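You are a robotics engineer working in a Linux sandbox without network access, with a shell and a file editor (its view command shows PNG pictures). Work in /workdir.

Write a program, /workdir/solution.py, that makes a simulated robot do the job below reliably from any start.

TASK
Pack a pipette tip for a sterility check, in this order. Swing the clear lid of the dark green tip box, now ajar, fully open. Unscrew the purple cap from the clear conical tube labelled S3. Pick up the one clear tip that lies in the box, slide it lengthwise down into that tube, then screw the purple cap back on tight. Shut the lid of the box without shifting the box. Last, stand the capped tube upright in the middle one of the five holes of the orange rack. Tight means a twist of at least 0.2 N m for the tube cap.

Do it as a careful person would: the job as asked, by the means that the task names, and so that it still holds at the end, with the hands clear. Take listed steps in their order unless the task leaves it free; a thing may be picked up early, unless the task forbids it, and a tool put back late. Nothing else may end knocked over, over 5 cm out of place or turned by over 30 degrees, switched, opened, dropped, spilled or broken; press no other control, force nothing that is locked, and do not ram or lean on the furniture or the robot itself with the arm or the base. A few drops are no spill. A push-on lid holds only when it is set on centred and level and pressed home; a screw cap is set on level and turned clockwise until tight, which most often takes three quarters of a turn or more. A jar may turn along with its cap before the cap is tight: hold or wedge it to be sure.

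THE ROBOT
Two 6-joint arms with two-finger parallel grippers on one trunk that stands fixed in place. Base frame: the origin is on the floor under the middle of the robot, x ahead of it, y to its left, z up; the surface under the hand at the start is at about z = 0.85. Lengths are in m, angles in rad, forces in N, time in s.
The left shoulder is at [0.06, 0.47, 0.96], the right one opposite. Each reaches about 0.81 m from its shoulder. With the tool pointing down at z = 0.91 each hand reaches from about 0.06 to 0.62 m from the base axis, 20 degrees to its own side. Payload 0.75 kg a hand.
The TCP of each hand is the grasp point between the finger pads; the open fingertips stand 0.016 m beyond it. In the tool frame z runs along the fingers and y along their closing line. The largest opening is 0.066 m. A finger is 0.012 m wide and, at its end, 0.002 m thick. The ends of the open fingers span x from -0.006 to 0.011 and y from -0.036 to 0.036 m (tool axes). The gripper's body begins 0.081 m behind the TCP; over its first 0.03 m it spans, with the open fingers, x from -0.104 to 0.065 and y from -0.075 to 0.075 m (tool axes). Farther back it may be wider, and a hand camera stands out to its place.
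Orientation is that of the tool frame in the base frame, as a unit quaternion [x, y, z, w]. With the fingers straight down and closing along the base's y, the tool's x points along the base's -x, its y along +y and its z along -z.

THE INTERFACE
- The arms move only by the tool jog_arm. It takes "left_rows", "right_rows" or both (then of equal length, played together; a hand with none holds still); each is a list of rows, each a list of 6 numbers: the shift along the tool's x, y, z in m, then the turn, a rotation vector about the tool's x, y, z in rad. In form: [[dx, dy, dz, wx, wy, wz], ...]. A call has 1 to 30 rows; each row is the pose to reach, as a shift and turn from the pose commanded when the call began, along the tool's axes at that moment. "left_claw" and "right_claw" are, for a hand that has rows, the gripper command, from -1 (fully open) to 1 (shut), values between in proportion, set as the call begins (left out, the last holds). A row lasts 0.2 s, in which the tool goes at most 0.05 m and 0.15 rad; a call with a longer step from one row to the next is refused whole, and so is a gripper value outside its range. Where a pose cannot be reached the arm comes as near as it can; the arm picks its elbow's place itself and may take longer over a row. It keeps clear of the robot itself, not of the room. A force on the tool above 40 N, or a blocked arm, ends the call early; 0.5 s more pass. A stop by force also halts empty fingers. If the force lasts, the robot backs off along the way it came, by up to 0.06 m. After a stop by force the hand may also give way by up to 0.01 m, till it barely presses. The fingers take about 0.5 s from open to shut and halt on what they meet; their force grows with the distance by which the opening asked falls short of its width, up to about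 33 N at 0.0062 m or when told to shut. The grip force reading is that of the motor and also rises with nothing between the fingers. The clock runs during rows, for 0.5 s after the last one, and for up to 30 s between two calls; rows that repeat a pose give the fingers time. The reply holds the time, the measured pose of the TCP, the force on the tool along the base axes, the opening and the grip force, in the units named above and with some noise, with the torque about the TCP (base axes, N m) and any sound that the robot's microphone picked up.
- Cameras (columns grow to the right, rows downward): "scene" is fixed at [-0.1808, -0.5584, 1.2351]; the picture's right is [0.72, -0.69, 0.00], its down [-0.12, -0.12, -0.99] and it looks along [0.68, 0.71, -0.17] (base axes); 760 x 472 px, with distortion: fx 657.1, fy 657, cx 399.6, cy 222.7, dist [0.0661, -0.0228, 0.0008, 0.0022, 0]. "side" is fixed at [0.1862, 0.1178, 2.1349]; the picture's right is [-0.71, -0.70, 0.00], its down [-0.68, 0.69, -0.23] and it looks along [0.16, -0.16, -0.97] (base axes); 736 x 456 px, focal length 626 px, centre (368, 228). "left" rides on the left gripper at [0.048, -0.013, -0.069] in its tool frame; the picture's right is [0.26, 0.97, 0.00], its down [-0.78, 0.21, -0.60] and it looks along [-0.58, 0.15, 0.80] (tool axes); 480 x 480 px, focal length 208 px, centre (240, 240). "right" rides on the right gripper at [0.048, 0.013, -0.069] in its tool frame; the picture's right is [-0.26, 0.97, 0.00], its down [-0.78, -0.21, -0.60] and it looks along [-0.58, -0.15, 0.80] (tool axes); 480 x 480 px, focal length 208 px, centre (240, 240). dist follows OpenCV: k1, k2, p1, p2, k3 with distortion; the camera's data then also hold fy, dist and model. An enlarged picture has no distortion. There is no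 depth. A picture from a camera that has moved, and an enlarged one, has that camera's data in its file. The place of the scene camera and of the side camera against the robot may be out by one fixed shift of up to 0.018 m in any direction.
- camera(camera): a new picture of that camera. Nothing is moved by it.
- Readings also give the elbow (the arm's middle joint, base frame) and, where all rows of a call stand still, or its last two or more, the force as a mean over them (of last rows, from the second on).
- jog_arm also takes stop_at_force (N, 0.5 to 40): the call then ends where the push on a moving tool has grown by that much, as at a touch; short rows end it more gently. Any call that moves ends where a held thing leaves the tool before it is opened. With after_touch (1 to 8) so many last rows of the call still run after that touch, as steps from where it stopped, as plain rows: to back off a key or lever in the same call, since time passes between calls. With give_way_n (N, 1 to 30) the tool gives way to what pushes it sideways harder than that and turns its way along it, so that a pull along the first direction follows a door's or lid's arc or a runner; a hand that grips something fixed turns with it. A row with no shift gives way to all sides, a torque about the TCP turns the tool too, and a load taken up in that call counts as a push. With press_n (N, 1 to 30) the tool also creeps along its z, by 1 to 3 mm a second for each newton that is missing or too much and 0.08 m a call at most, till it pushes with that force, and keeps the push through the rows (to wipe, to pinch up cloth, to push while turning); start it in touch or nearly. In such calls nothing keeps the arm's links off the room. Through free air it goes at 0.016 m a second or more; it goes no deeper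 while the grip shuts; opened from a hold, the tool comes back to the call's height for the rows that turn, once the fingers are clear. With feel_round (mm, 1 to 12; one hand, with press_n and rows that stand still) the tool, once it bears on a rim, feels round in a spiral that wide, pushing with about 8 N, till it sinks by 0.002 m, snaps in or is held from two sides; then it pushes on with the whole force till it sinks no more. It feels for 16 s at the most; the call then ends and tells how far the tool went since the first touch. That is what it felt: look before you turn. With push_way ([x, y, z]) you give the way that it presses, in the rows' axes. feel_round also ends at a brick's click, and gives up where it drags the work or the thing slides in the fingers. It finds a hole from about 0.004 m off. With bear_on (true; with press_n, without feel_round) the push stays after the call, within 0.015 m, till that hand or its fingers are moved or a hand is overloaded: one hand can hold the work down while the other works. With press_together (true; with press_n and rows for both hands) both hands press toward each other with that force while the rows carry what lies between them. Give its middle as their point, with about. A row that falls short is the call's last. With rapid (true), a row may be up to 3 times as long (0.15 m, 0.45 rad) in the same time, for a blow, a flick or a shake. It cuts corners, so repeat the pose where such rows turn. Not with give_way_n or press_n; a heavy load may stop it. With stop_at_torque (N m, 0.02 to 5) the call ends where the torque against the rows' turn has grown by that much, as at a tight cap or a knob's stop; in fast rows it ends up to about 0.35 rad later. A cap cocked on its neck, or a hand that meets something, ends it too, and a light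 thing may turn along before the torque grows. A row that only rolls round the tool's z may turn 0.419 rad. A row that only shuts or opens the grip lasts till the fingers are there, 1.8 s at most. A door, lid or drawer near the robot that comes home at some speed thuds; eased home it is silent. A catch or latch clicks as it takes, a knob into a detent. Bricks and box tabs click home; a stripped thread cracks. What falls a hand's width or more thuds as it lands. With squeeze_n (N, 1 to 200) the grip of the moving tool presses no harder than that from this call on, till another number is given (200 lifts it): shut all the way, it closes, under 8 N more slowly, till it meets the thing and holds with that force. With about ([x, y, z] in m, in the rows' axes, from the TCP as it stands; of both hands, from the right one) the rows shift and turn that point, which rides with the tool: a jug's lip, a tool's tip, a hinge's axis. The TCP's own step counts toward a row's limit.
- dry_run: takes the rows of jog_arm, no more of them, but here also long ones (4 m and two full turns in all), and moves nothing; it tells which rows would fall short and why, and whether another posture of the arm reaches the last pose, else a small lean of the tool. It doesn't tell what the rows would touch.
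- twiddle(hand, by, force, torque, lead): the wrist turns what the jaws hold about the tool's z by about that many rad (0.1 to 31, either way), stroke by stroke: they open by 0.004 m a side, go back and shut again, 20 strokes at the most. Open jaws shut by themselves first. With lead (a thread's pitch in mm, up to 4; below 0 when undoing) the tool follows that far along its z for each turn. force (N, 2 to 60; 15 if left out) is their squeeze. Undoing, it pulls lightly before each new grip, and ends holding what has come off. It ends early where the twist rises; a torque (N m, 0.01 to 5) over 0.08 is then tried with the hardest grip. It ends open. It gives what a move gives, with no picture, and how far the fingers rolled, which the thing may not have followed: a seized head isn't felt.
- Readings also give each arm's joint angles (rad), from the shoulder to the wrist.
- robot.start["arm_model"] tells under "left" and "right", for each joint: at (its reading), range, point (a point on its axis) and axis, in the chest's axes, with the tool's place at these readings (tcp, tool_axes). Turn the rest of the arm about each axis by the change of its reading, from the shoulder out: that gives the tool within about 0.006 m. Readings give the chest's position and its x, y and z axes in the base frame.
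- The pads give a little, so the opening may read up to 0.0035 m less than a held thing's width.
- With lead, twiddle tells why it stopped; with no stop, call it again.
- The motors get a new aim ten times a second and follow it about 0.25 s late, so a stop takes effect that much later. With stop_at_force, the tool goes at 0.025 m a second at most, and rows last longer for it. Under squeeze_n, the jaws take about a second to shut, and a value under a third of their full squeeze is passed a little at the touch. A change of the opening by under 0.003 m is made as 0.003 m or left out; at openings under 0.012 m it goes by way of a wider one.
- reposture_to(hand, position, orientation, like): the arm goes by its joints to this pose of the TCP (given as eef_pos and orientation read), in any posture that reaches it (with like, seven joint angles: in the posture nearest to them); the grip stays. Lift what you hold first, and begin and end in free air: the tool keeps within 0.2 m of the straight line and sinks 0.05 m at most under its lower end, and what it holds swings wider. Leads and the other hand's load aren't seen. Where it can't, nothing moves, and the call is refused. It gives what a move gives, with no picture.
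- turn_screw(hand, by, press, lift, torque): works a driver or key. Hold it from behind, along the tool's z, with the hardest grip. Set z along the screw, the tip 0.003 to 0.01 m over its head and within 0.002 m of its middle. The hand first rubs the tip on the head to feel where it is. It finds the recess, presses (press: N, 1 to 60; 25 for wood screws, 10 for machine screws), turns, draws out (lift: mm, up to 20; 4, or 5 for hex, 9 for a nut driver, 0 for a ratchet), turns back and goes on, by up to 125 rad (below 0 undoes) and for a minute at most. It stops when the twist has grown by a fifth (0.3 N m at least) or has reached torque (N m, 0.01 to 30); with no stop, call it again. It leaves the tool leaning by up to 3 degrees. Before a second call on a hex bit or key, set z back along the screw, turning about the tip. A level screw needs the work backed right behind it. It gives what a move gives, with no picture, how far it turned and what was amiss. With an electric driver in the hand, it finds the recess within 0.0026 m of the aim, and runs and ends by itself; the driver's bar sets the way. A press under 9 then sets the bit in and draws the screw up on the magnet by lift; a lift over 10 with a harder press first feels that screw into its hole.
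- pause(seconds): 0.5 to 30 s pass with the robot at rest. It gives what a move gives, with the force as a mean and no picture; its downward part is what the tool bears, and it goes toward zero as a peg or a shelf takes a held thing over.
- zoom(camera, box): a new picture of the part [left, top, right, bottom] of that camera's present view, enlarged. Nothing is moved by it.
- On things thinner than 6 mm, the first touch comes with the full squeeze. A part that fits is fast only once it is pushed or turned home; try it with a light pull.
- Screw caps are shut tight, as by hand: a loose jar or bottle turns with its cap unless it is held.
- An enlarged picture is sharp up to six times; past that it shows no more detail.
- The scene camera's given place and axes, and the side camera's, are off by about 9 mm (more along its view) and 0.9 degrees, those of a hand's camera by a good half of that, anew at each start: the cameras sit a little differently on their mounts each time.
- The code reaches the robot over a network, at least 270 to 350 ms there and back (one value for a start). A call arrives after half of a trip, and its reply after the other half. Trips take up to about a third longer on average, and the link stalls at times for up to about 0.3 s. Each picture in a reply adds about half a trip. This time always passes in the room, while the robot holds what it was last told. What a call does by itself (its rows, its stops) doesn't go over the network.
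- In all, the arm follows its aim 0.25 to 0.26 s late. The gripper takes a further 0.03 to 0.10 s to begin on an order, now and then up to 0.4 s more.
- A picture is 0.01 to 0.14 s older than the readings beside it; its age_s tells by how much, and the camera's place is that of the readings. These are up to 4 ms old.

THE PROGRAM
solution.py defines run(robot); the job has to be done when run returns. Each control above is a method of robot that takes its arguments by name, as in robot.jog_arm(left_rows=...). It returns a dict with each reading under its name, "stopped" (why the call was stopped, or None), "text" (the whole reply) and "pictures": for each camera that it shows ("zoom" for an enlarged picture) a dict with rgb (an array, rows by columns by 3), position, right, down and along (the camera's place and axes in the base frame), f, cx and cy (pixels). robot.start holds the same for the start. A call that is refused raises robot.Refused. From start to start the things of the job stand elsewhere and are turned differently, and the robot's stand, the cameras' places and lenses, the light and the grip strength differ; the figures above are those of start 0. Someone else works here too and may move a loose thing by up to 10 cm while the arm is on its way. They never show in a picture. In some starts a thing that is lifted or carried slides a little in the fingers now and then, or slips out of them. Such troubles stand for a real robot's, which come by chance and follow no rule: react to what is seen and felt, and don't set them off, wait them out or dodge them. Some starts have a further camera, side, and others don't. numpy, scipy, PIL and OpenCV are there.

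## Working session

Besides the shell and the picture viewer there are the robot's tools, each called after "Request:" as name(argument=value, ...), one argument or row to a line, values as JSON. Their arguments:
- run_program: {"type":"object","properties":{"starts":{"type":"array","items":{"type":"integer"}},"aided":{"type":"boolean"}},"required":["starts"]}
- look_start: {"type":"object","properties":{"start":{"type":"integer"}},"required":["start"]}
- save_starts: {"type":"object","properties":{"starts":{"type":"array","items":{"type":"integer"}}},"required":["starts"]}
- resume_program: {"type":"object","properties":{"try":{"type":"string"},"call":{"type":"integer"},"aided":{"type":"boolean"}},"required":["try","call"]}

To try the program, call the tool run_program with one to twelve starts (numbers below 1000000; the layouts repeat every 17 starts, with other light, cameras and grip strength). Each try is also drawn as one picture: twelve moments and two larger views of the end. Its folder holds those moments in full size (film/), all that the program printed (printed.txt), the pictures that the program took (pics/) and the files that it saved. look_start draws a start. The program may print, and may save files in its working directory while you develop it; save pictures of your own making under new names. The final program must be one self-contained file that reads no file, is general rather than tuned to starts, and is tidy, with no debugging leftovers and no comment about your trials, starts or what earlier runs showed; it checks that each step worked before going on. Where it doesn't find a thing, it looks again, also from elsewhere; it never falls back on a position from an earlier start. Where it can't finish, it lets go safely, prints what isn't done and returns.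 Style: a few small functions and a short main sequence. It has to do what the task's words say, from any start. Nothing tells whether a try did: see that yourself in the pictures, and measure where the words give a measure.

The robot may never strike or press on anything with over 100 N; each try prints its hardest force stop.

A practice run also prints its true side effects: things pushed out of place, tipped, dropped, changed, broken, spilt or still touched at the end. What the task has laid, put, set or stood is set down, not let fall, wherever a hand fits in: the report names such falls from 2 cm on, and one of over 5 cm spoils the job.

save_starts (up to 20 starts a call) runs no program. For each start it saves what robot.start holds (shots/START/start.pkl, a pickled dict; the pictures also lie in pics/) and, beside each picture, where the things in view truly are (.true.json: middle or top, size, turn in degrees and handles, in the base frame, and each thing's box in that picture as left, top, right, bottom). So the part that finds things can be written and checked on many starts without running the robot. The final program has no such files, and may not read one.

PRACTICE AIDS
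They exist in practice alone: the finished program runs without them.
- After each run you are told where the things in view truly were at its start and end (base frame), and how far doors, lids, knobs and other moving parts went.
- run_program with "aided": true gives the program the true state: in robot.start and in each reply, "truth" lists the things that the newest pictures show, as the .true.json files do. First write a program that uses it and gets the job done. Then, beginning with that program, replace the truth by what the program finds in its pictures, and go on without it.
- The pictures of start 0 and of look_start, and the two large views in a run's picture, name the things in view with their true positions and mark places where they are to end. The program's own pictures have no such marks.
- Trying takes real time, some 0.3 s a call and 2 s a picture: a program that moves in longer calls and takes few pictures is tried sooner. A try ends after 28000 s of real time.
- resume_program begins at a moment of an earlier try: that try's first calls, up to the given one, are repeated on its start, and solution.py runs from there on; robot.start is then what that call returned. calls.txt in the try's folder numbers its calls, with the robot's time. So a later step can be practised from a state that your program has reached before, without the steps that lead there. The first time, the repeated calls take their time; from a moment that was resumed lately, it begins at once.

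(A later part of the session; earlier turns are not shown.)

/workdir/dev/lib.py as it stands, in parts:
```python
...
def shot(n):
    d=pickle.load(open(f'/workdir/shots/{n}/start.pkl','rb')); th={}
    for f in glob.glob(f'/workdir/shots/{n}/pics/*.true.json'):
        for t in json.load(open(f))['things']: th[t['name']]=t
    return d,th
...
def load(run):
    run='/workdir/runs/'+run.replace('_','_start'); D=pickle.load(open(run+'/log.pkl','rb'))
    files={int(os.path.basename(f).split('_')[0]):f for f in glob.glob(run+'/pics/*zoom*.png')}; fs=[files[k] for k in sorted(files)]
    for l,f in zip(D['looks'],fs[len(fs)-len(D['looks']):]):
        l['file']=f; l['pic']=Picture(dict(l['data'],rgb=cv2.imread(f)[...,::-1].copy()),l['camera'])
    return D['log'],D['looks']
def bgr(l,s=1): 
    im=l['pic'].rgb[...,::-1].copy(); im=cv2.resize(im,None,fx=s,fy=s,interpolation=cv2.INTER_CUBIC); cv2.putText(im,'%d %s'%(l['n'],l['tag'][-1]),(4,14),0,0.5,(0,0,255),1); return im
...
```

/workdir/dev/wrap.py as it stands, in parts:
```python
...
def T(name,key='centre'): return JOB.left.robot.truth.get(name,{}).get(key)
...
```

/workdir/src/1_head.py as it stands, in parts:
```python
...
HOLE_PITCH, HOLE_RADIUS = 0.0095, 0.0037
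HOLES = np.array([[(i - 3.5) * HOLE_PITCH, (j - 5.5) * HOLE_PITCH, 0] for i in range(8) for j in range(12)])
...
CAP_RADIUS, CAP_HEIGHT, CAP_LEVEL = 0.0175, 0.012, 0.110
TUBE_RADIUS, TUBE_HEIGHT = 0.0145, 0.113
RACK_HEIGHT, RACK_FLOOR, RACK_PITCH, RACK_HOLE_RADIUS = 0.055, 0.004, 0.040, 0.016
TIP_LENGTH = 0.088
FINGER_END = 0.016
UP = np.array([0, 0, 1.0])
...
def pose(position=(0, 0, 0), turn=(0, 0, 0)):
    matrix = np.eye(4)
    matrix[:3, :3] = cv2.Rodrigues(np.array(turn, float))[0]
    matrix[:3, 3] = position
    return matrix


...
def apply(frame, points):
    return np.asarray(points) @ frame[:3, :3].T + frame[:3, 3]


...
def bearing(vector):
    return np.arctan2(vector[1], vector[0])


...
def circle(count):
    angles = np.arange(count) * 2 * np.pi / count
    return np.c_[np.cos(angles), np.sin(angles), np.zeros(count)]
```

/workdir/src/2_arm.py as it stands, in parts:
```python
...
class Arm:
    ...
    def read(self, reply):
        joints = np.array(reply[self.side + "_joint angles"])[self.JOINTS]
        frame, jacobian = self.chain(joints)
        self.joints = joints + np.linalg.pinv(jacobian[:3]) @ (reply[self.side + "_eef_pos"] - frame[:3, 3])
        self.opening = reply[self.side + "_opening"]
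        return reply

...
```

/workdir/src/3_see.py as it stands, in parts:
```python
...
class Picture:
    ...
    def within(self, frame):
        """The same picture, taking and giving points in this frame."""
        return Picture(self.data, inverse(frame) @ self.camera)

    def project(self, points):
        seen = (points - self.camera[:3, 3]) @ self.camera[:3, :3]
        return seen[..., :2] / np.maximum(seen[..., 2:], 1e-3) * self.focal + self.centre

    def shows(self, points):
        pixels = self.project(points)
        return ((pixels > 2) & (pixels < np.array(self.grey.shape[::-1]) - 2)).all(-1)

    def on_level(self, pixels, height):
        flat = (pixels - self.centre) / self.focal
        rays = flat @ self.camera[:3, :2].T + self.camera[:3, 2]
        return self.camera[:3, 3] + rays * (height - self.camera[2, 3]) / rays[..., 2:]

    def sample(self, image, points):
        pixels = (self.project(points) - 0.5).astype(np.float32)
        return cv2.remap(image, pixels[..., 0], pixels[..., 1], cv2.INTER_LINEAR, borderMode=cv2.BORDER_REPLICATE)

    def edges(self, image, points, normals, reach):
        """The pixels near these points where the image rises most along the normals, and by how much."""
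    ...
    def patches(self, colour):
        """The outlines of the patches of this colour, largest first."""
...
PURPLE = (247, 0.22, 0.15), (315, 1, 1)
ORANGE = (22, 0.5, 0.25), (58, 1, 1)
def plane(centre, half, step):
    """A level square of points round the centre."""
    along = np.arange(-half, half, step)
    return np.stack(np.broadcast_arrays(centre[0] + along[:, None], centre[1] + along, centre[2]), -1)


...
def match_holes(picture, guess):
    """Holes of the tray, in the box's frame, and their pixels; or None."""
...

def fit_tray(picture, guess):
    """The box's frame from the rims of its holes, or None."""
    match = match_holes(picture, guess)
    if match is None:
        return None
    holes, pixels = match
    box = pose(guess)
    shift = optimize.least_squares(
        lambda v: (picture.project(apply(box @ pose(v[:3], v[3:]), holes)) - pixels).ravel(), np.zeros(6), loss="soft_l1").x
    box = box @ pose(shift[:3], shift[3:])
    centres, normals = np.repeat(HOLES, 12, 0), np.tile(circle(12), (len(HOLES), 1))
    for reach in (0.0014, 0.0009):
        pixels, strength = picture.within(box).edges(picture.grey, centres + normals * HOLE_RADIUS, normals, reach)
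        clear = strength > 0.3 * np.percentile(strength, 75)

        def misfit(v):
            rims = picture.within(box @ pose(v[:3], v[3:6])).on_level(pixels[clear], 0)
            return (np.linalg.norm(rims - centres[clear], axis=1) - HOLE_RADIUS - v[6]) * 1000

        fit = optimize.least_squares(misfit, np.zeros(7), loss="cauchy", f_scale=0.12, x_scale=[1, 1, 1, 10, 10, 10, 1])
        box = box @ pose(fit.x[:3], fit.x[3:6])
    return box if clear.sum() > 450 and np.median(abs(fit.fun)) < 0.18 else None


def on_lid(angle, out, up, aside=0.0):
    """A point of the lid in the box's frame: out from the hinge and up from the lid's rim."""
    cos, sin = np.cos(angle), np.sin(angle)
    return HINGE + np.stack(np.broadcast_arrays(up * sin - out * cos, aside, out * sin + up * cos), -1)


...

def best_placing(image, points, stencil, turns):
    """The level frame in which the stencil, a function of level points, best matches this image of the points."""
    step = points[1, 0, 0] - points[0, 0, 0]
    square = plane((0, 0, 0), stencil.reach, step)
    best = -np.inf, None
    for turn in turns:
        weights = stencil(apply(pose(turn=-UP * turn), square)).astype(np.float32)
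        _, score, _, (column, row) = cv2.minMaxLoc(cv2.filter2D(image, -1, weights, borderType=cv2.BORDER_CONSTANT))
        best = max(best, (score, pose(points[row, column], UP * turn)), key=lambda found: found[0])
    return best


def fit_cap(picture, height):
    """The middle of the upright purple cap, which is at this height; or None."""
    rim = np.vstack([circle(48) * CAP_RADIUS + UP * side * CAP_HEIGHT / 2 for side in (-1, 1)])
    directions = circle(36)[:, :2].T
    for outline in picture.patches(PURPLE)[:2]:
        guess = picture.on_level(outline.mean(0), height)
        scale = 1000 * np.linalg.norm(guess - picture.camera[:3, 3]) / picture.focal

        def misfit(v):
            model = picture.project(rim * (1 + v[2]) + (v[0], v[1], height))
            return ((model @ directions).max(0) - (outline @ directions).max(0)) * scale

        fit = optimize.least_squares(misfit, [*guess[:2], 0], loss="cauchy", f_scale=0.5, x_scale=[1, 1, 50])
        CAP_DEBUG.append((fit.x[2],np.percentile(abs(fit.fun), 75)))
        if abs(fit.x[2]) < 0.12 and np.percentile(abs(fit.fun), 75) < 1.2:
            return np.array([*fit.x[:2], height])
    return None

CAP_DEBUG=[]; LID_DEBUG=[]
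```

View /workdir/start0/pics/000_scene.png

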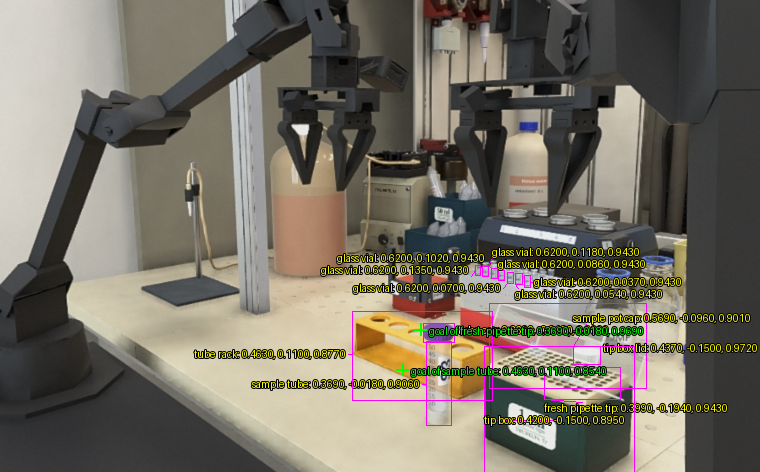

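```bash
cd /workdir && cat > dev/t9.py <<'EOF'
exec(open('/workdir/dev/lib.py').read())
for n in range(17):
    d,th=shot(n)
    b=np.array(th['tip box']['centre']); 
    t=np.array(th['sample tube']['centre']) if 'sample tube' in th else None
    r=th.get('tube rack')
    print(n,'box',b,th['tip box'].get('yaw'),'tube-box',None if t is None else (t-b)[:2],'rack',None if r is None else (np.array(r['centre'])-b)[:2],r and r.get('yaw'), 'side' in d['pictures'])
d,th=shot(0)
for k,v in th.items(): print(k,{a:b for a,b in v.items() if a not in('name','box')})
EOF
python3 dev/t9.py; ls runs/009_start0/ runs/007_start4 runs/007_start14; nproc
```

```text
0 box [ 0.42  -0.15   0.895] -90.0 tube-box [-0.051  0.132] rack [0.043 0.26 ] -90.0 True
1 box [ 0.47  -0.15   0.895] -90.0 tube-box [-0.145  0.089] rack None None True
2 box [ 0.42  -0.15   0.895] -90.0 tube-box [0.04  0.113] rack [0.043 0.26 ] -90.0 True
3 box [ 0.42  -0.2    0.895] -90.0 tube-box [-0.114  0.155] rack [0.043 0.26 ] -90.0 True
4 box [ 0.42  -0.2    0.895] -90.0 tube-box [-0.098  0.171] rack [0.043 0.26 ] -90.0 True
5 box [ 0.47  -0.15   0.895] -90.0 tube-box [-0.092  0.073] rack None None True
6 box [ 0.42  -0.15   0.895] -90.0 tube-box [-0.146  0.054] rack None None True
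7 box [ 0.42  -0.15   0.895] -90.0 tube-box [-0.124  0.122] rack None None True
8 box [ 0.42  -0.15   0.895] -90.0 tube-box [-0.05   0.207] rack [0.043 0.26 ] -90.0 True
9 box [ 0.42  -0.15   0.895] -90.0 tube-box [-0.093  0.1  ] rack None None True
10 box [ 0.42  -0.15   0.895] -90.0 tube-box [-0.06   0.186] rack [0.043 0.26 ] -90.0 True
11 box [ 0.42  -0.15   0.895] -90.0 tube-box [-0.089  0.201] rack [0.043 0.26 ] -90.0 True
12 box [ 0.42  -0.15   0.895] -90.0 tube-box [-0.085  0.134] rack None None True
13 box [ 0.42  -0.15   0.895] -90.0 tube-box [-0.129  0.161] rack None None True
14 box [ 0.52  -0.05   0.895] -90.0 tube-box [-0.123  0.077] rack [0.043 0.26 ] -90.0 True
15 box [ 0.42  -0.2    0.895] -90.0 tube-box [-0.141  0.175] rack None None True
16 box [ 0.42  -0.15   0.895] -90.0 tube-box [-0.064  0.128] rack [0.043 0.26 ] -90.0 True
tip box lid {'centre': [0.437, -0.15, 0.972], 'handles': [[0.381, -0.15, 0.972]], 'moves': 'turns', 'axis': [0.0, 1.0, 0.0], 'pivot': [0.47, -0.15, 0.927], 'now': 29.8, 'shut_open': [0.0, 115.0]}
sample tube {'centre': [0.369, -0.018, 0.906], 'size': [0.029, 0.028, 0.113], 'yaw': -96.0, 'tilt': 0, 'foot_top_z': [0.85, 0.963]}
fresh pipette tip {'centre': [0.399, -0.194, 0.943], 'size': [0.01, 0.01, 0.088], 'yaw': 8.0, 'tilt': 93, 'foot_top_z': [0.935, 0.951]}
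tube rack hole 3 {'top': [0.463, 0.11, 0.854], 'size': [0.032, 0.032], 'yaw': -90.0}
tube cap {'centre': [0.369, -0.018, 0.96], 'size': [0.035, 0.035, 0.012], 'yaw': -96.0, 'tilt': 0, 'foot_top_z': [0.954, 0.966]}
tip box {'centre': [0.42, -0.15, 0.895], 'size': [0.128, 0.092, 0.09], 'yaw': -90.0, 'tilt': 0, 'foot_top_z': [0.85, 0.94]}
tube rack {'centre': [0.463, 0.11, 0.877], 'size': [0.22, 0.072, 0.055], 'yaw': -90.0, 'tilt': 0, 'foot_top_z': [0.85, 0.905]}
sample pot cap {'centre': [0.569, -0.096, 0.901], 'size': [0.034, 0.034, 0.012], 'yaw': -90.0, 'tilt': 0, 'foot_top_z': [0.895, 0.907]}
sample pot {'centre': [0.569, -0.096, 0.877], 'size': [0.032, 0.032, 0.054], 'yaw': -90.0, 'tilt': 0, 'foot_top_z': [0.85, 0.904]}
glass vial {'centre': [0.62, 0.135, 0.943], 'size': [0.009, 0.009, 0.06], 'yaw': -110.0, 'tilt': 0, 'foot_top_z': [0.914, 0.973]}
runs/007_start14:
calls.txt
ck_survey.pkl
ck_t_open.pkl
ck_t_pics.pkl
ck_t_shut.pkl
film
film.png
log.pkl
pics
printed.txt
solution.py

runs/007_start4:
calls.txt
ck_survey.pkl
ck_t_open.pkl
ck_t_pics.pkl
film
film.png
log.pkl
pics
printed.txt
solution.py

runs/009_start0/:
calls.txt
ck_survey.pkl
ck_t_geo.pkl
ck_t_open.pkl
ck_t_rack.pkl
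film
film.png
geo.pkl
log.pkl
pics
printed.txt
solution.py
2
```

```bash
cd /workdir && cat > dev/t9.py <<'EOF'
exec(open('/workdir/dev/lib.py').read())
ims=[]
for run,lo,hi in(('007_4',67,78),('009_0',100,105)):
    L,looks=load(run)
    for l in looks:
        if lo<=l['n']<=hi: ims.append(cv2.resize(bgr(l),(480,480))); print(run,l['n'],l['pic'].rgb.shape,l['pic'].focal)
ims=ims[:12]
while len(ims)%3: ims.append(ims[0]*0)
cv2.imwrite('v/a.png',np.vstack([np.hstack(ims[i:i+3]) for i in range(0,len(ims),3)]))
EOF
python3 dev/t9.py
```

```text
007_4 67 (480, 480, 3) 381.8
007_4 68 (480, 480, 3) 625.2
007_4 71 (480, 480, 3) 495.2
007_4 74 (480, 480, 3) 537.8
007_4 77 (480, 480, 3) 410.0
007_4 78 (480, 480, 3) 208.4
009_0 100 (480, 480, 3) 208.4
009_0 101 (480, 480, 3) 403.4
009_0 102 (480, 480, 3) 806.8
009_0 105 (480, 480, 3) 1111.5
```

View /workdir/v/a.png

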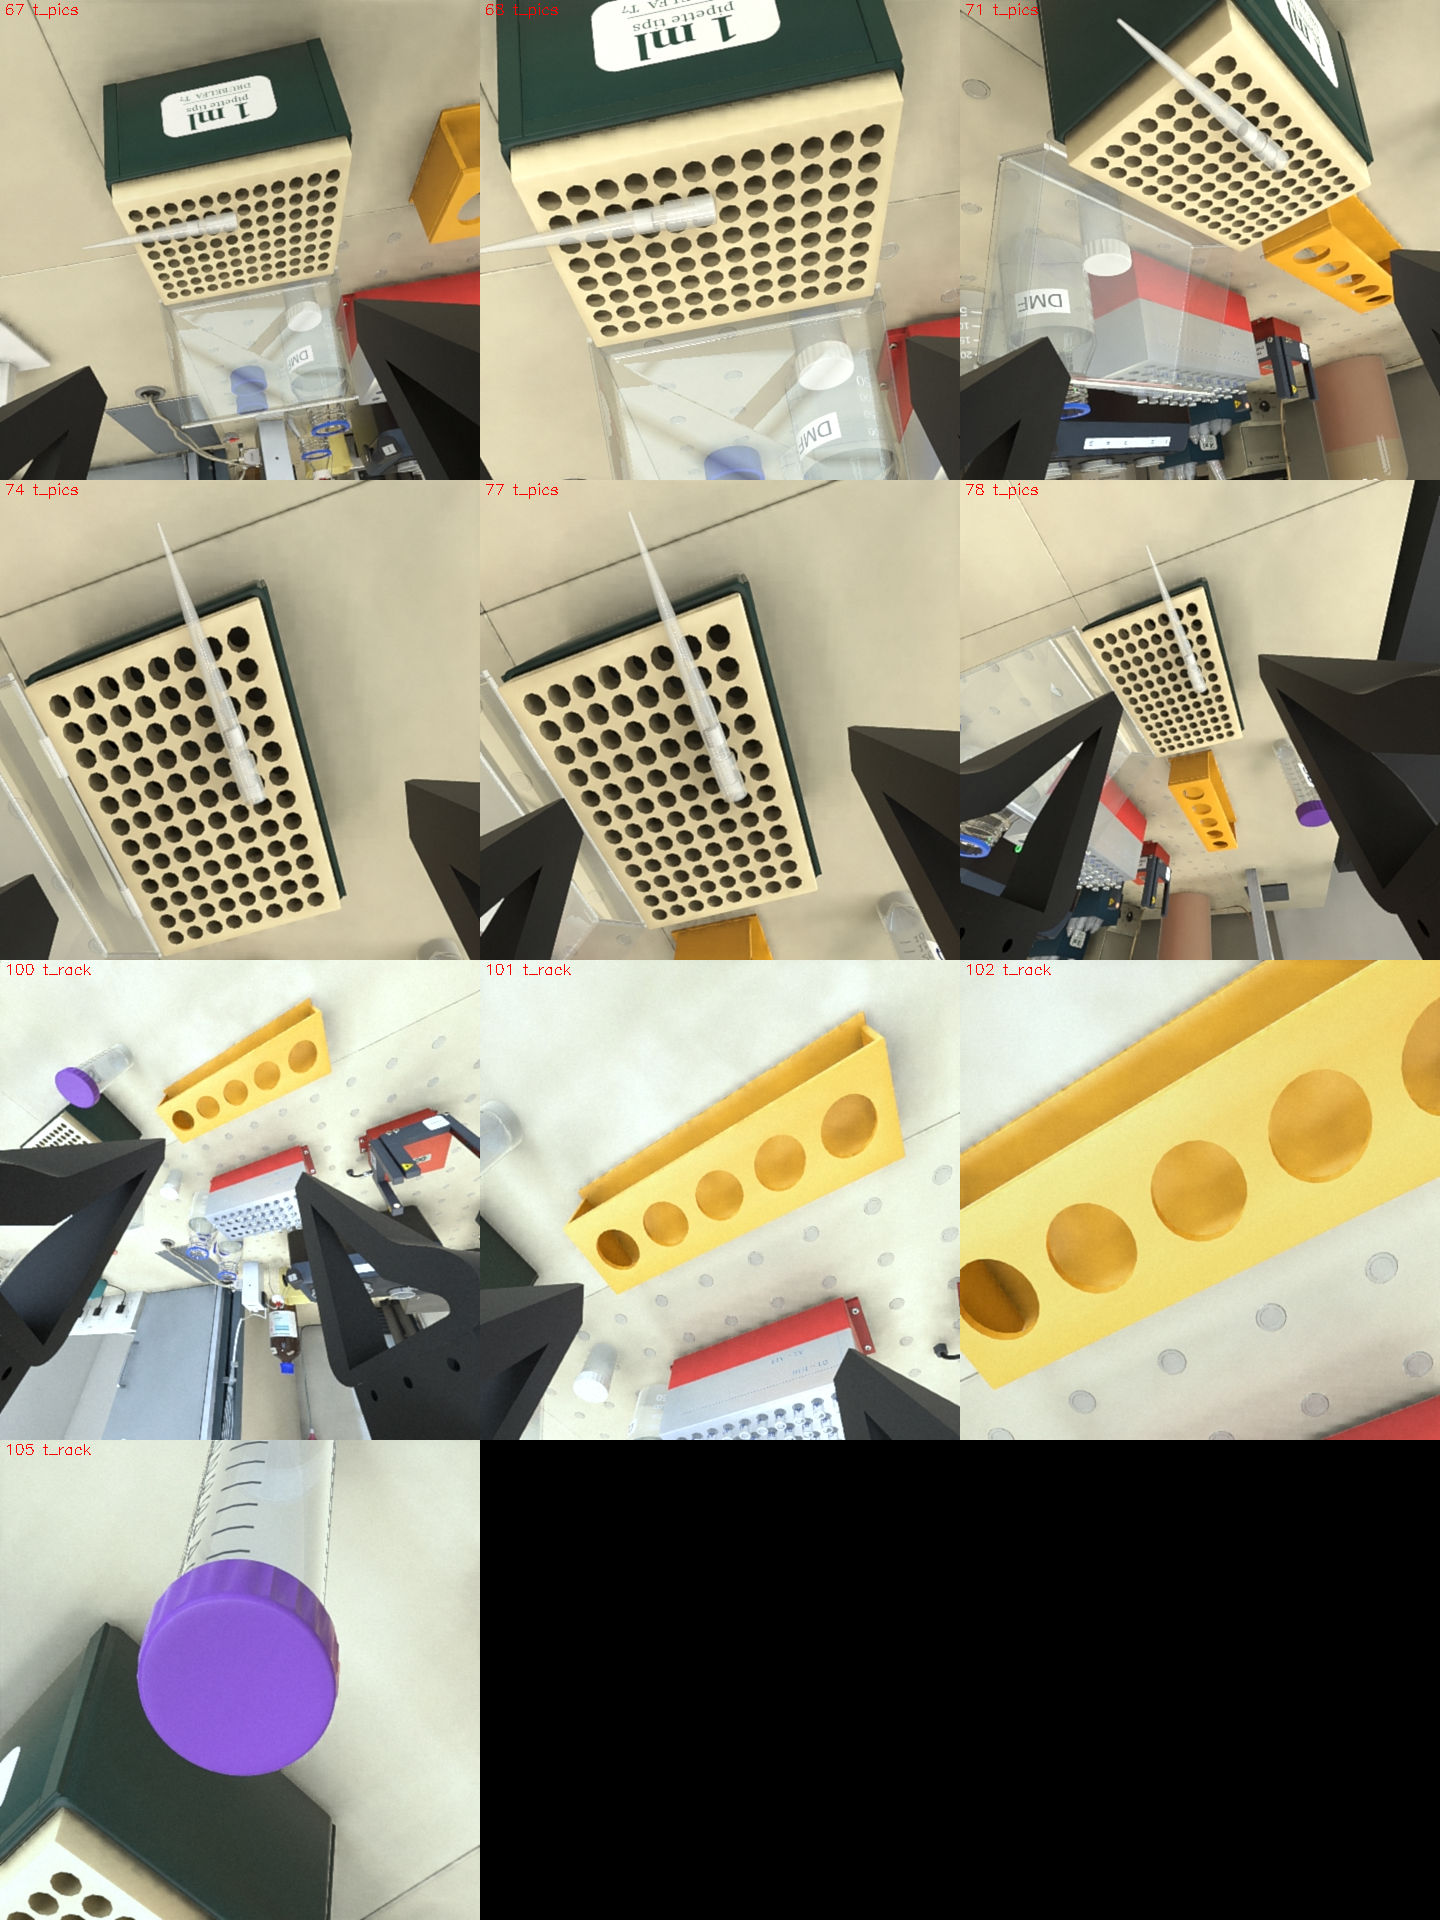

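```bash
cd /workdir && python3 - <<'EOF'
s=open('src/3_see.py').read()
a=s.index('def fit_tray'); b=s.index('def on_lid')
s=s[:a]+'''def fit_rims(picture, frame, holes, radius, reaches, freedom):
    """The frame of a plate with these dark holes, the share of their rims that shows, and its scatter in mm."""
    count = int(radius / 0.0003)
    centres, normals = np.repeat(holes, count, 0), np.tile(circle(count), (len(holes), 1))
    for reach in reaches:
        pixels, strength = picture.within(frame).edges(picture.grey, centres + normals * radius, normals, reach)
        clear = strength > 0.3 * np.percentile(strength, 75)
        if clear.mean() < 0.3:
            return frame, 0, np.inf

        def misfit(v):
            rims = picture.within(frame @ pose(v[:3], v[3:6] * freedom)).on_level(pixels[clear], 0)
            return (np.linalg.norm(rims - centres[clear], axis=1) - radius - v[6]) * 1000

        fit = optimize.least_squares(misfit, np.zeros(7), loss="cauchy", f_scale=0.12, x_scale=[1, 1, 1, 10, 10, 10, 1])
        frame = frame @ pose(fit.x[:3], fit.x[3:6] * freedom)
    return frame, clear.mean(), np.median(abs(fit.fun))


def fit_tray(picture, guess):
    """The box's frame, or None."""
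    match = match_holes(picture, guess)
    if match is None:
        return None
    holes, pixels = match
    box = pose(guess)
    shift = optimize.least_squares(
        lambda v: (picture.project(apply(box @ pose(v[:3], v[3:]), holes)) - pixels).ravel(), np.zeros(6), loss="soft_l1").x
    box, share, scatter = fit_rims(picture, box @ pose(shift[:3], shift[3:]), HOLES, HOLE_RADIUS, (0.0014, 0.0009), 1)
    return box if share > 0.4 and scatter < 0.18 else None


'''+s[b:]
a=s.index('def best_placing')
s=s[:a]+'''def best_placing(image, points, stencil, turns):
    """How well the stencil, a function of level points, can match this image of the points, and in which frame."""
    step = points[1, 0, 0] - points[0, 0, 0]
    square = plane((0, 0, 0), (int(0.1 / step) + 0.5) * step, step) + (step / 2, step / 2, 0)
    found = []
    for turn in turns:
        weights = stencil(square[..., :2] @ pose(turn=UP * turn)[:2, :2]).astype(np.float32)
        match = cv2.filter2D(image, -1, weights / abs(weights).sum(), borderType=cv2.BORDER_CONSTANT)
        _, score, _, (column, row) = cv2.minMaxLoc(match)
        found.append((score, pose(points[row, column], UP * turn)))
    return max(found, key=lambda placing: placing[0])


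def contrast(picture, image, points, limit):
    """How much brighter than their surroundings the image shows these points, from -1 to 1."""
    level = picture.sample(image, points)
    around = cv2.GaussianBlur(level, (0, 0), 0.005 / (points[1, 0, 0] - points[0, 0, 0]))
    return (np.clip((level - around) / limit, -1, 1) * picture.shows(points)).astype(np.float32)


def fit_rack(picture, height):
    """The frame of the middle hole in the rack's top, which is at about this height; or None."""
    def stencil(points):
        gap = (np.linalg.norm(points[..., None, :] - RACK_HOLES[:, :2], axis=-1).min(-1) - RACK_HOLE_RADIUS) / 0.0015
        return gap * np.exp(-gap ** 2 / 2)

    for outline in picture.patches(ORANGE)[:2]:
        points = plane(picture.on_level(outline.mean(0), height), 0.16, 0.0015)
        image = contrast(picture, np.log(picture.grey + 20), points, 0.03)
        score, rack = best_placing(image, points, stencil, np.radians(np.arange(-90, 90, 2.5)))
        rack, share, scatter = fit_rims(picture, rack, RACK_HOLES, RACK_HOLE_RADIUS, (0.004, 0.002, 0.0012), UP)
        DEBUG.append((score,share,scatter))
        if share > 0.6 and scatter < 0.25 and abs(rack[2, 3] - height) < 0.015:
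            return rack
    return None


def fit_tip(picture, guess):
    """The frame of the lying tip, from its wide end with x toward its point; or None."""
    def stencil(points):
        along, aside = points[..., 0] + TIP_LENGTH / 2, abs(points[..., 1])
        radius = np.interp(along, (0.02, TIP_LENGTH), (TIP_RADIUS, 0.0007))
        gap = np.maximum(aside - radius, abs(points[..., 0]) - TIP_LENGTH / 2) / 0.0012
        weights = -gap * np.exp(-gap ** 2 / 2)
        return np.where(weights > 0, weights / weights[weights > 0].sum(), weights / -weights[weights < 0].sum())

    whiteness = np.log(np.maximum(picture.rgb[..., 2] - 0.55 * picture.rgb[..., 0], 0).astype(np.float32) + 25)
    points = plane(guess, 0.11, 0.001)
    _, tip = best_placing(contrast(picture, whiteness, points, 0.1), points, stencil, np.radians(np.arange(0, 360, 3)))
    points = plane(tip[:3, 3], 0.06, 0.0005)
    turns = bearing(tip[:, 0]) + np.radians(np.arange(-3, 3.5))
    score, tip = best_placing(contrast(picture, whiteness, points, 0.1), points, stencil, turns)
    DEBUG.append(score)
    return tip @ pose((-TIP_LENGTH / 2, 0, 0)) if score > 0.3 else None


def fit_cap(picture):
    """The middle of the level purple cap, from its outline and its size; or None."""
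    rim = np.vstack([circle(48) * CAP_RADIUS + UP * side * CAP_HEIGHT / 2 for side in (-1, 1)])
    directions = circle(36)[:, :2].T
    for outline in picture.patches(PURPLE)[:2]:
        extent = (outline @ directions).max(0) + 0.5
        pixel = 2 * CAP_RADIUS / (extent[:18] + extent[18:]).max()
        guess = apply(picture.camera, np.r_[outline.mean(0) - picture.centre, picture.focal] * pixel)
        fit = optimize.least_squares(lambda v: ((picture.project(rim + v) @ directions).max(0) - extent) * pixel * 1000,
                                     guess, loss="cauchy", f_scale=0.3, x_scale=0.001)
        DEBUG.append(np.percentile(abs(fit.fun), 75))
        if np.percentile(abs(fit.fun), 75) < 0.8:
            return fit.x
    return None

DEBUG=[]; LID_DEBUG=[]

'''
open('src/3_see.py','w').write(s)
s=open('src/1_head.py').read()
s=s.replace("RACK_HEIGHT, RACK_FLOOR, RACK_PITCH, RACK_HOLE_RADIUS = 0.055, 0.004, 0.040, 0.016\nTIP_LENGTH = 0.088","RACK_HEIGHT, RACK_FLOOR, RACK_HOLE_RADIUS = 0.055, 0.004, 0.016\nRACK_HOLES = np.array([[0, 0.04 * k, 0] for k in range(-2, 3)])\nTIP_LENGTH, TIP_RADIUS = 0.088, 0.0045")
open('src/1_head.py','w').write(s)
EOF
cat > dev/t9.py <<'EOF'
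exec(open('/workdir/dev/lib.py').read())
for run in('007_4','007_14','009_0'):
    L,looks=load(run)
    box=[l['job']['box'] for l in looks if l['job']['box'] is not None][-1]; tb=np.array(looks[0]['truth']['tip box']['centre'])+(0,0,0.045)
    for l in looks:
        p=l['pic'].within(box); T=l['truth']; out='%s %d %s lid %s'%(run,l['n'],l['side'],T['tip box lid']['now'])
        if l['job']['box'] is None: continue
        DEBUG.clear(); t0=time.time(); t=fit_tip(p,np.array([0,0,0.0045])); out+=' | tip %.2f'%DEBUG[-1]
        if t is not None: out+=' %s %.1f'%((apply(t,(0.044,0,0))*1000).round(1)[:2],np.degrees(bearing(t[:,0])))
        t1=time.time(); DEBUG.clear(); r=fit_rack(p,-0.035); t2=time.time()
        out+=' | rack %s'%np.round(DEBUG,2).tolist()
        if r is not None: out+=' %s %.1f'%((r[:3,3]*1000-(43,260,-35)).round(1),np.degrees(bearing(r[:,0])))
        DEBUG.clear(); c=fit_cap(p); out+=' | cap %s'%np.round(DEBUG,2)
        if c is not None: out+=' %s'%((c-(T['tube cap']['centre']-tb))*1000).round(1)
        print(out)
    print('time',t1-t0,t2-t1)
EOF
python3 dev/t9.py
```

```text
007_4 27 left lid 29.8 | tip 0.52 [ 42.  -21.5] -86.0 | rack [] | cap []
007_4 30 left lid 29.8 | tip 0.52 [-29.5   8.5] -93.0 | rack [] | cap []
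007_4 33 left lid 29.8 | tip 0.56 [-68.5  19.5] -91.0 | rack [] | cap []
007_4 36 left lid 29.8 | tip 0.56 [-61.5  21.5] -93.0 | rack [[0.21, 0.46, 0.42]] | cap []
007_4 39 left lid 29.8 | tip 0.52 [68.5 81.5] 11.0 | rack [[0.21, 0.44, 0.6]] | cap []
007_4 42 left lid 29.8 | tip 0.54 [-44.  -9.] -93.0 | rack [] | cap []
007_4 48 right lid 29.8 | tip 0.65 [-22.5 -50. ] -91.0 | rack [[0.21, 0.43, 0.23]] | cap []
007_4 67 right lid 112.5 | tip 0.65 [-18.5 -52.5] -89.0 | rack [[0.21, 0.44, 0.63]] | cap []
007_4 68 right lid 112.5 | tip 0.61 [-19.  -44.5] -89.0 | rack [] | cap []
007_4 71 right lid 112.5 | tip 0.72 [-17.5 -47.5] -89.0 | rack [[0.42, 0.7, 0.08]] [ -5.4 -18.5   7.1] 0.1 | cap []
007_4 74 right lid 112.5 | tip 0.63 [-17.5 -44. ] -88.0 | rack [] | cap []
007_4 77 right lid 112.5 | tip 0.66 [-17.5 -43.5] -88.0 | rack [[0.25, 0.37, 0.54]] | cap []
007_4 78 right lid 112.5 | tip 0.66 [-17.5 -44. ] -88.0 | rack [[0.43, 0.82, 0.12]] [ -4.4 -15.6   8.3] 0.2 | cap [0.96]
time 0.5368781089782715 1.6833274364471436
007_14 30 left lid 29.8 | tip 0.49 [-35.5  -2. ] -83.0 | rack [] | cap []
007_14 33 left lid 29.8 | tip 0.59 [ -6.5 -51. ] -90.0 | rack [[0.23, 0.46, 0.53], [0.23, 0.43, 0.28]] | cap []
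007_14 36 left lid 29.8 | tip 0.48 [-17.  -31.5] -87.0 | rack [] | cap []
007_14 39 left lid 29.8 | tip 0.61 [-43.5  42. ] 93.0 | rack [[0.2, 0.52, 0.52]] | cap []
007_14 42 left lid 29.8 | tip 0.64 [62.5 57.5] -92.0 | rack [[0.23, 0.46, 0.55]] | cap []
007_14 45 left lid 29.8 | tip 0.60 [-43.  16.] -93.0 | rack [] | cap []
007_14 48 left lid 29.8 | tip 0.64 [-22.5 -43.5] -90.0 | rack [] | cap []
007_14 51 left lid 29.8 | tip 0.55 [-37.5 -48. ] -88.0 | rack [[0.23, 0.41, 0.21], [0.22, 0.41, 0.2]] | cap []
007_14 57 right lid 29.8 | tip 0.69 [-23. -54.] -91.0 | rack [[0.21, 0.6, 0.5]] | cap []
007_14 79 right lid 114.8 | tip 0.68 [-17.  -55.5] -89.0 | rack [[0.25, 0.54, 0.52], [0.2, 0.49, 0.4]] | cap [16.32]
007_14 80 right lid 114.8 | tip 0.62 [-17. -55.] -89.0 | rack [] | cap []
007_14 83 right lid 114.8 | tip 0.73 [-16.5 -48. ] -88.0 | rack [[0.54, 0.84, 0.11]] [ -5.1 -19.1   5.7] 0.1 | cap []
007_14 86 right lid 114.8 | tip 0.68 [-16.  -42.5] -87.0 | rack [[0.24, 0.4, 0.57]] | cap []
007_14 89 right lid 114.8 | tip 0.71 [-16. -44.] -87.0 | rack [[0.28, 0.52, 0.42]] | cap []
007_14 90 right lid 114.8 | tip 0.71 [-16.  -44.5] -87.0 | rack [[0.41, 0.95, 0.19]] [ -3.6 -13.8   6.1] 0.5 | cap []
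007_14 118 right lid 114.3 | tip 0.59 [-32.5  25.5] -104.0 | rack [[0.46, 0.8, 0.11]] [ -5.  -18.5   6. ] 0.2 | cap []
007_14 121 right lid 114.3 | tip 0.46 [-47.   30.5] 69.0 | rack [[0.17, 0.72, 0.61]] | cap []
time 0.5217487812042236 1.948805809020996
009_0 49 left lid 29.8 | tip 0.59 [-22.  -55.5] -89.0 | rack [] | cap []
009_0 52 left lid 29.8 | tip 0.63 [-41.5  35. ] 91.0 | rack [] | cap []
009_0 55 left lid 29.8 | tip 0.52 [-78.5  24. ] -93.0 | rack [] | cap []
009_0 58 left lid 29.8 | tip 0.57 [ 57.  -32.5] 76.0 | rack [[0.2, 0.6, 0.59]] | cap [5.8]
009_0 61 left lid 29.8 | tip 0.51 [57. 81.] -174.0 | rack [] | cap []
009_0 64 left lid 29.8 | tip 0.53 [-45.   24.5] 93.0 | rack [] | cap []
009_0 70 right lid 29.8 | tip 0.63 [-23. -54.] -91.0 | rack [[0.21, 0.36, 0.62]] | cap []
009_0 100 left lid 111.3 | tip 0.63 [-38.5  26.5] 94.0 | rack [[0.56, 0.98, 0.05]] [-4.6  3.2 13.1] 0.1 | cap [0.34] [0.7 4.4 5.5]
009_0 101 left lid 111.3 | tip 0.56 [90. 55.] -68.0 | rack [[0.53, 0.96, 0.03]] [-4.5  3.2 13.2] 0.0 | cap []
009_0 102 left lid 111.3 | tip 0.00 | rack [[0.47, 0.81, 0.02]] [-4.5  3.2 13.1] 0.0 | cap []
009_0 105 left lid 111.3 | tip 0.31 [-51.5  70. ] 116.0 | rack [] | cap [0.08] [-0.1 -0.7 -0.4]
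time 0.5503807067871094 0.0012288093566894531
```

```bash
cd /workdir && cat > dev/t9.py <<'EOF'
exec(open('/workdir/dev/lib.py').read())
rows=[]
for run,ns in(('007_4',(68,74)),('007_14',(86,89)),('009_0',(49,70))):
    L,looks=load(run)
    box=[l['job']['box'] for l in looks if l['job']['box'] is not None][-1]
    for l in looks:
        if l['n'] not in ns: continue
        p=l['pic'].within(box); pts=plane((0,-0.02,0.0045),0.085,0.0006); rgb=p.sample(p.rgb,pts).astype(np.float32)
        R,G,B=rgb[...,0],rgb[...,1],rgb[...,2]
        f=[np.log(np.maximum(B-0.55*R,0)+25), np.log((B+20)/(R+20)), np.log(B+60)-0.7*np.log(R+60)]
        n=lambda x:cv2.cvtColor(np.clip((x-np.median(x))*400+128,0,255).astype(np.uint8),cv2.COLOR_GRAY2BGR)
        rows.append(np.vstack([rgb[...,::-1].astype(np.uint8)]+[n(x) for x in f[:2]]))
cv2.imwrite('v/a.png',np.hstack(rows))
L,looks=load('009_0'); box=[l['job']['box'] for l in looks if l['job']['box'] is not None][-1]
for pitch in(0.04,0.042):
  for rad in(0.016,0.0168):
    RACK_HOLES=np.array([[0,pitch*k,0] for k in range(-2,3)]); RACK_HOLE_RADIUS=rad
    for l in looks[-4:-1]:
        DEBUG.clear(); p=l['pic'].within(box); r=fit_rack(p,-0.035); 
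        px,st=p.within(r).edges(p.grey,circle(48)*rad,circle(48),0.0015)
        print(pitch,rad,np.round(DEBUG,2),(r[:3,3]*1000-(43,260,-35)).round(1),np.median(np.linalg.norm(p.within(r).on_level(px,0),axis=1)))
for n in range(17):
    d,th=shot(n); print(n,[th[k]['size'] for k in('tube rack','sample tube','tube cap','fresh pipette tip') if k in th], np.subtract(th['fresh pipette tip']['centre'],th['tip box']['centre']) if 'fresh pipette tip' in th else '')
EOF
python3 dev/t9.py
```

```text
0.04 0.016 [[0.56 0.98 0.05]] [-4.6  3.2 13.1] 0.014851560424329367
0.04 0.016 [[0.53 0.96 0.03]] [-4.5  3.2 13.2] 0.014864613099387565
0.04 0.016 [[0.47 0.81 0.02]] [-4.5  3.2 13.1] 0.014898102849809252
0.04 0.0168 [[0.48 0.84 0.04]] [-4.4  3.1 12.6] 0.015549064785015498
0.04 0.0168 [[0.46 0.76 0.17]] [-4.6  3.3 13.2] 0.015440499051642048Traceback (most recent call last):
    m, n = a.shape[-2:]
    ^^^^
ValueError: not enough values to unpack (expected 2, got 0)

During handling of the above exception, another exception occurred:

Traceback (most recent call last):
  File "/workdir/dev/t9.py", line 20, in <module>
    px,st=p.within(r).edges(p.grey,circle(48)*rad,circle(48),0.0015)
          ~~~~~~~~^^^
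  File "/workdir/src/3_see.py", line 17, in within
    return Picture(self.data, inverse(frame) @ self.camera)
                              ~~~~~~~^^^^^^^
  File "/workdir/src/1_head.py", line 43, in inverse
    return np.linalg.inv(frame)
           ~~~~~~~~~~~~~^^^^^^^
numpy.linalg.LinAlgError: 0-dimensional array given. Array must be at least two-dimensional
```

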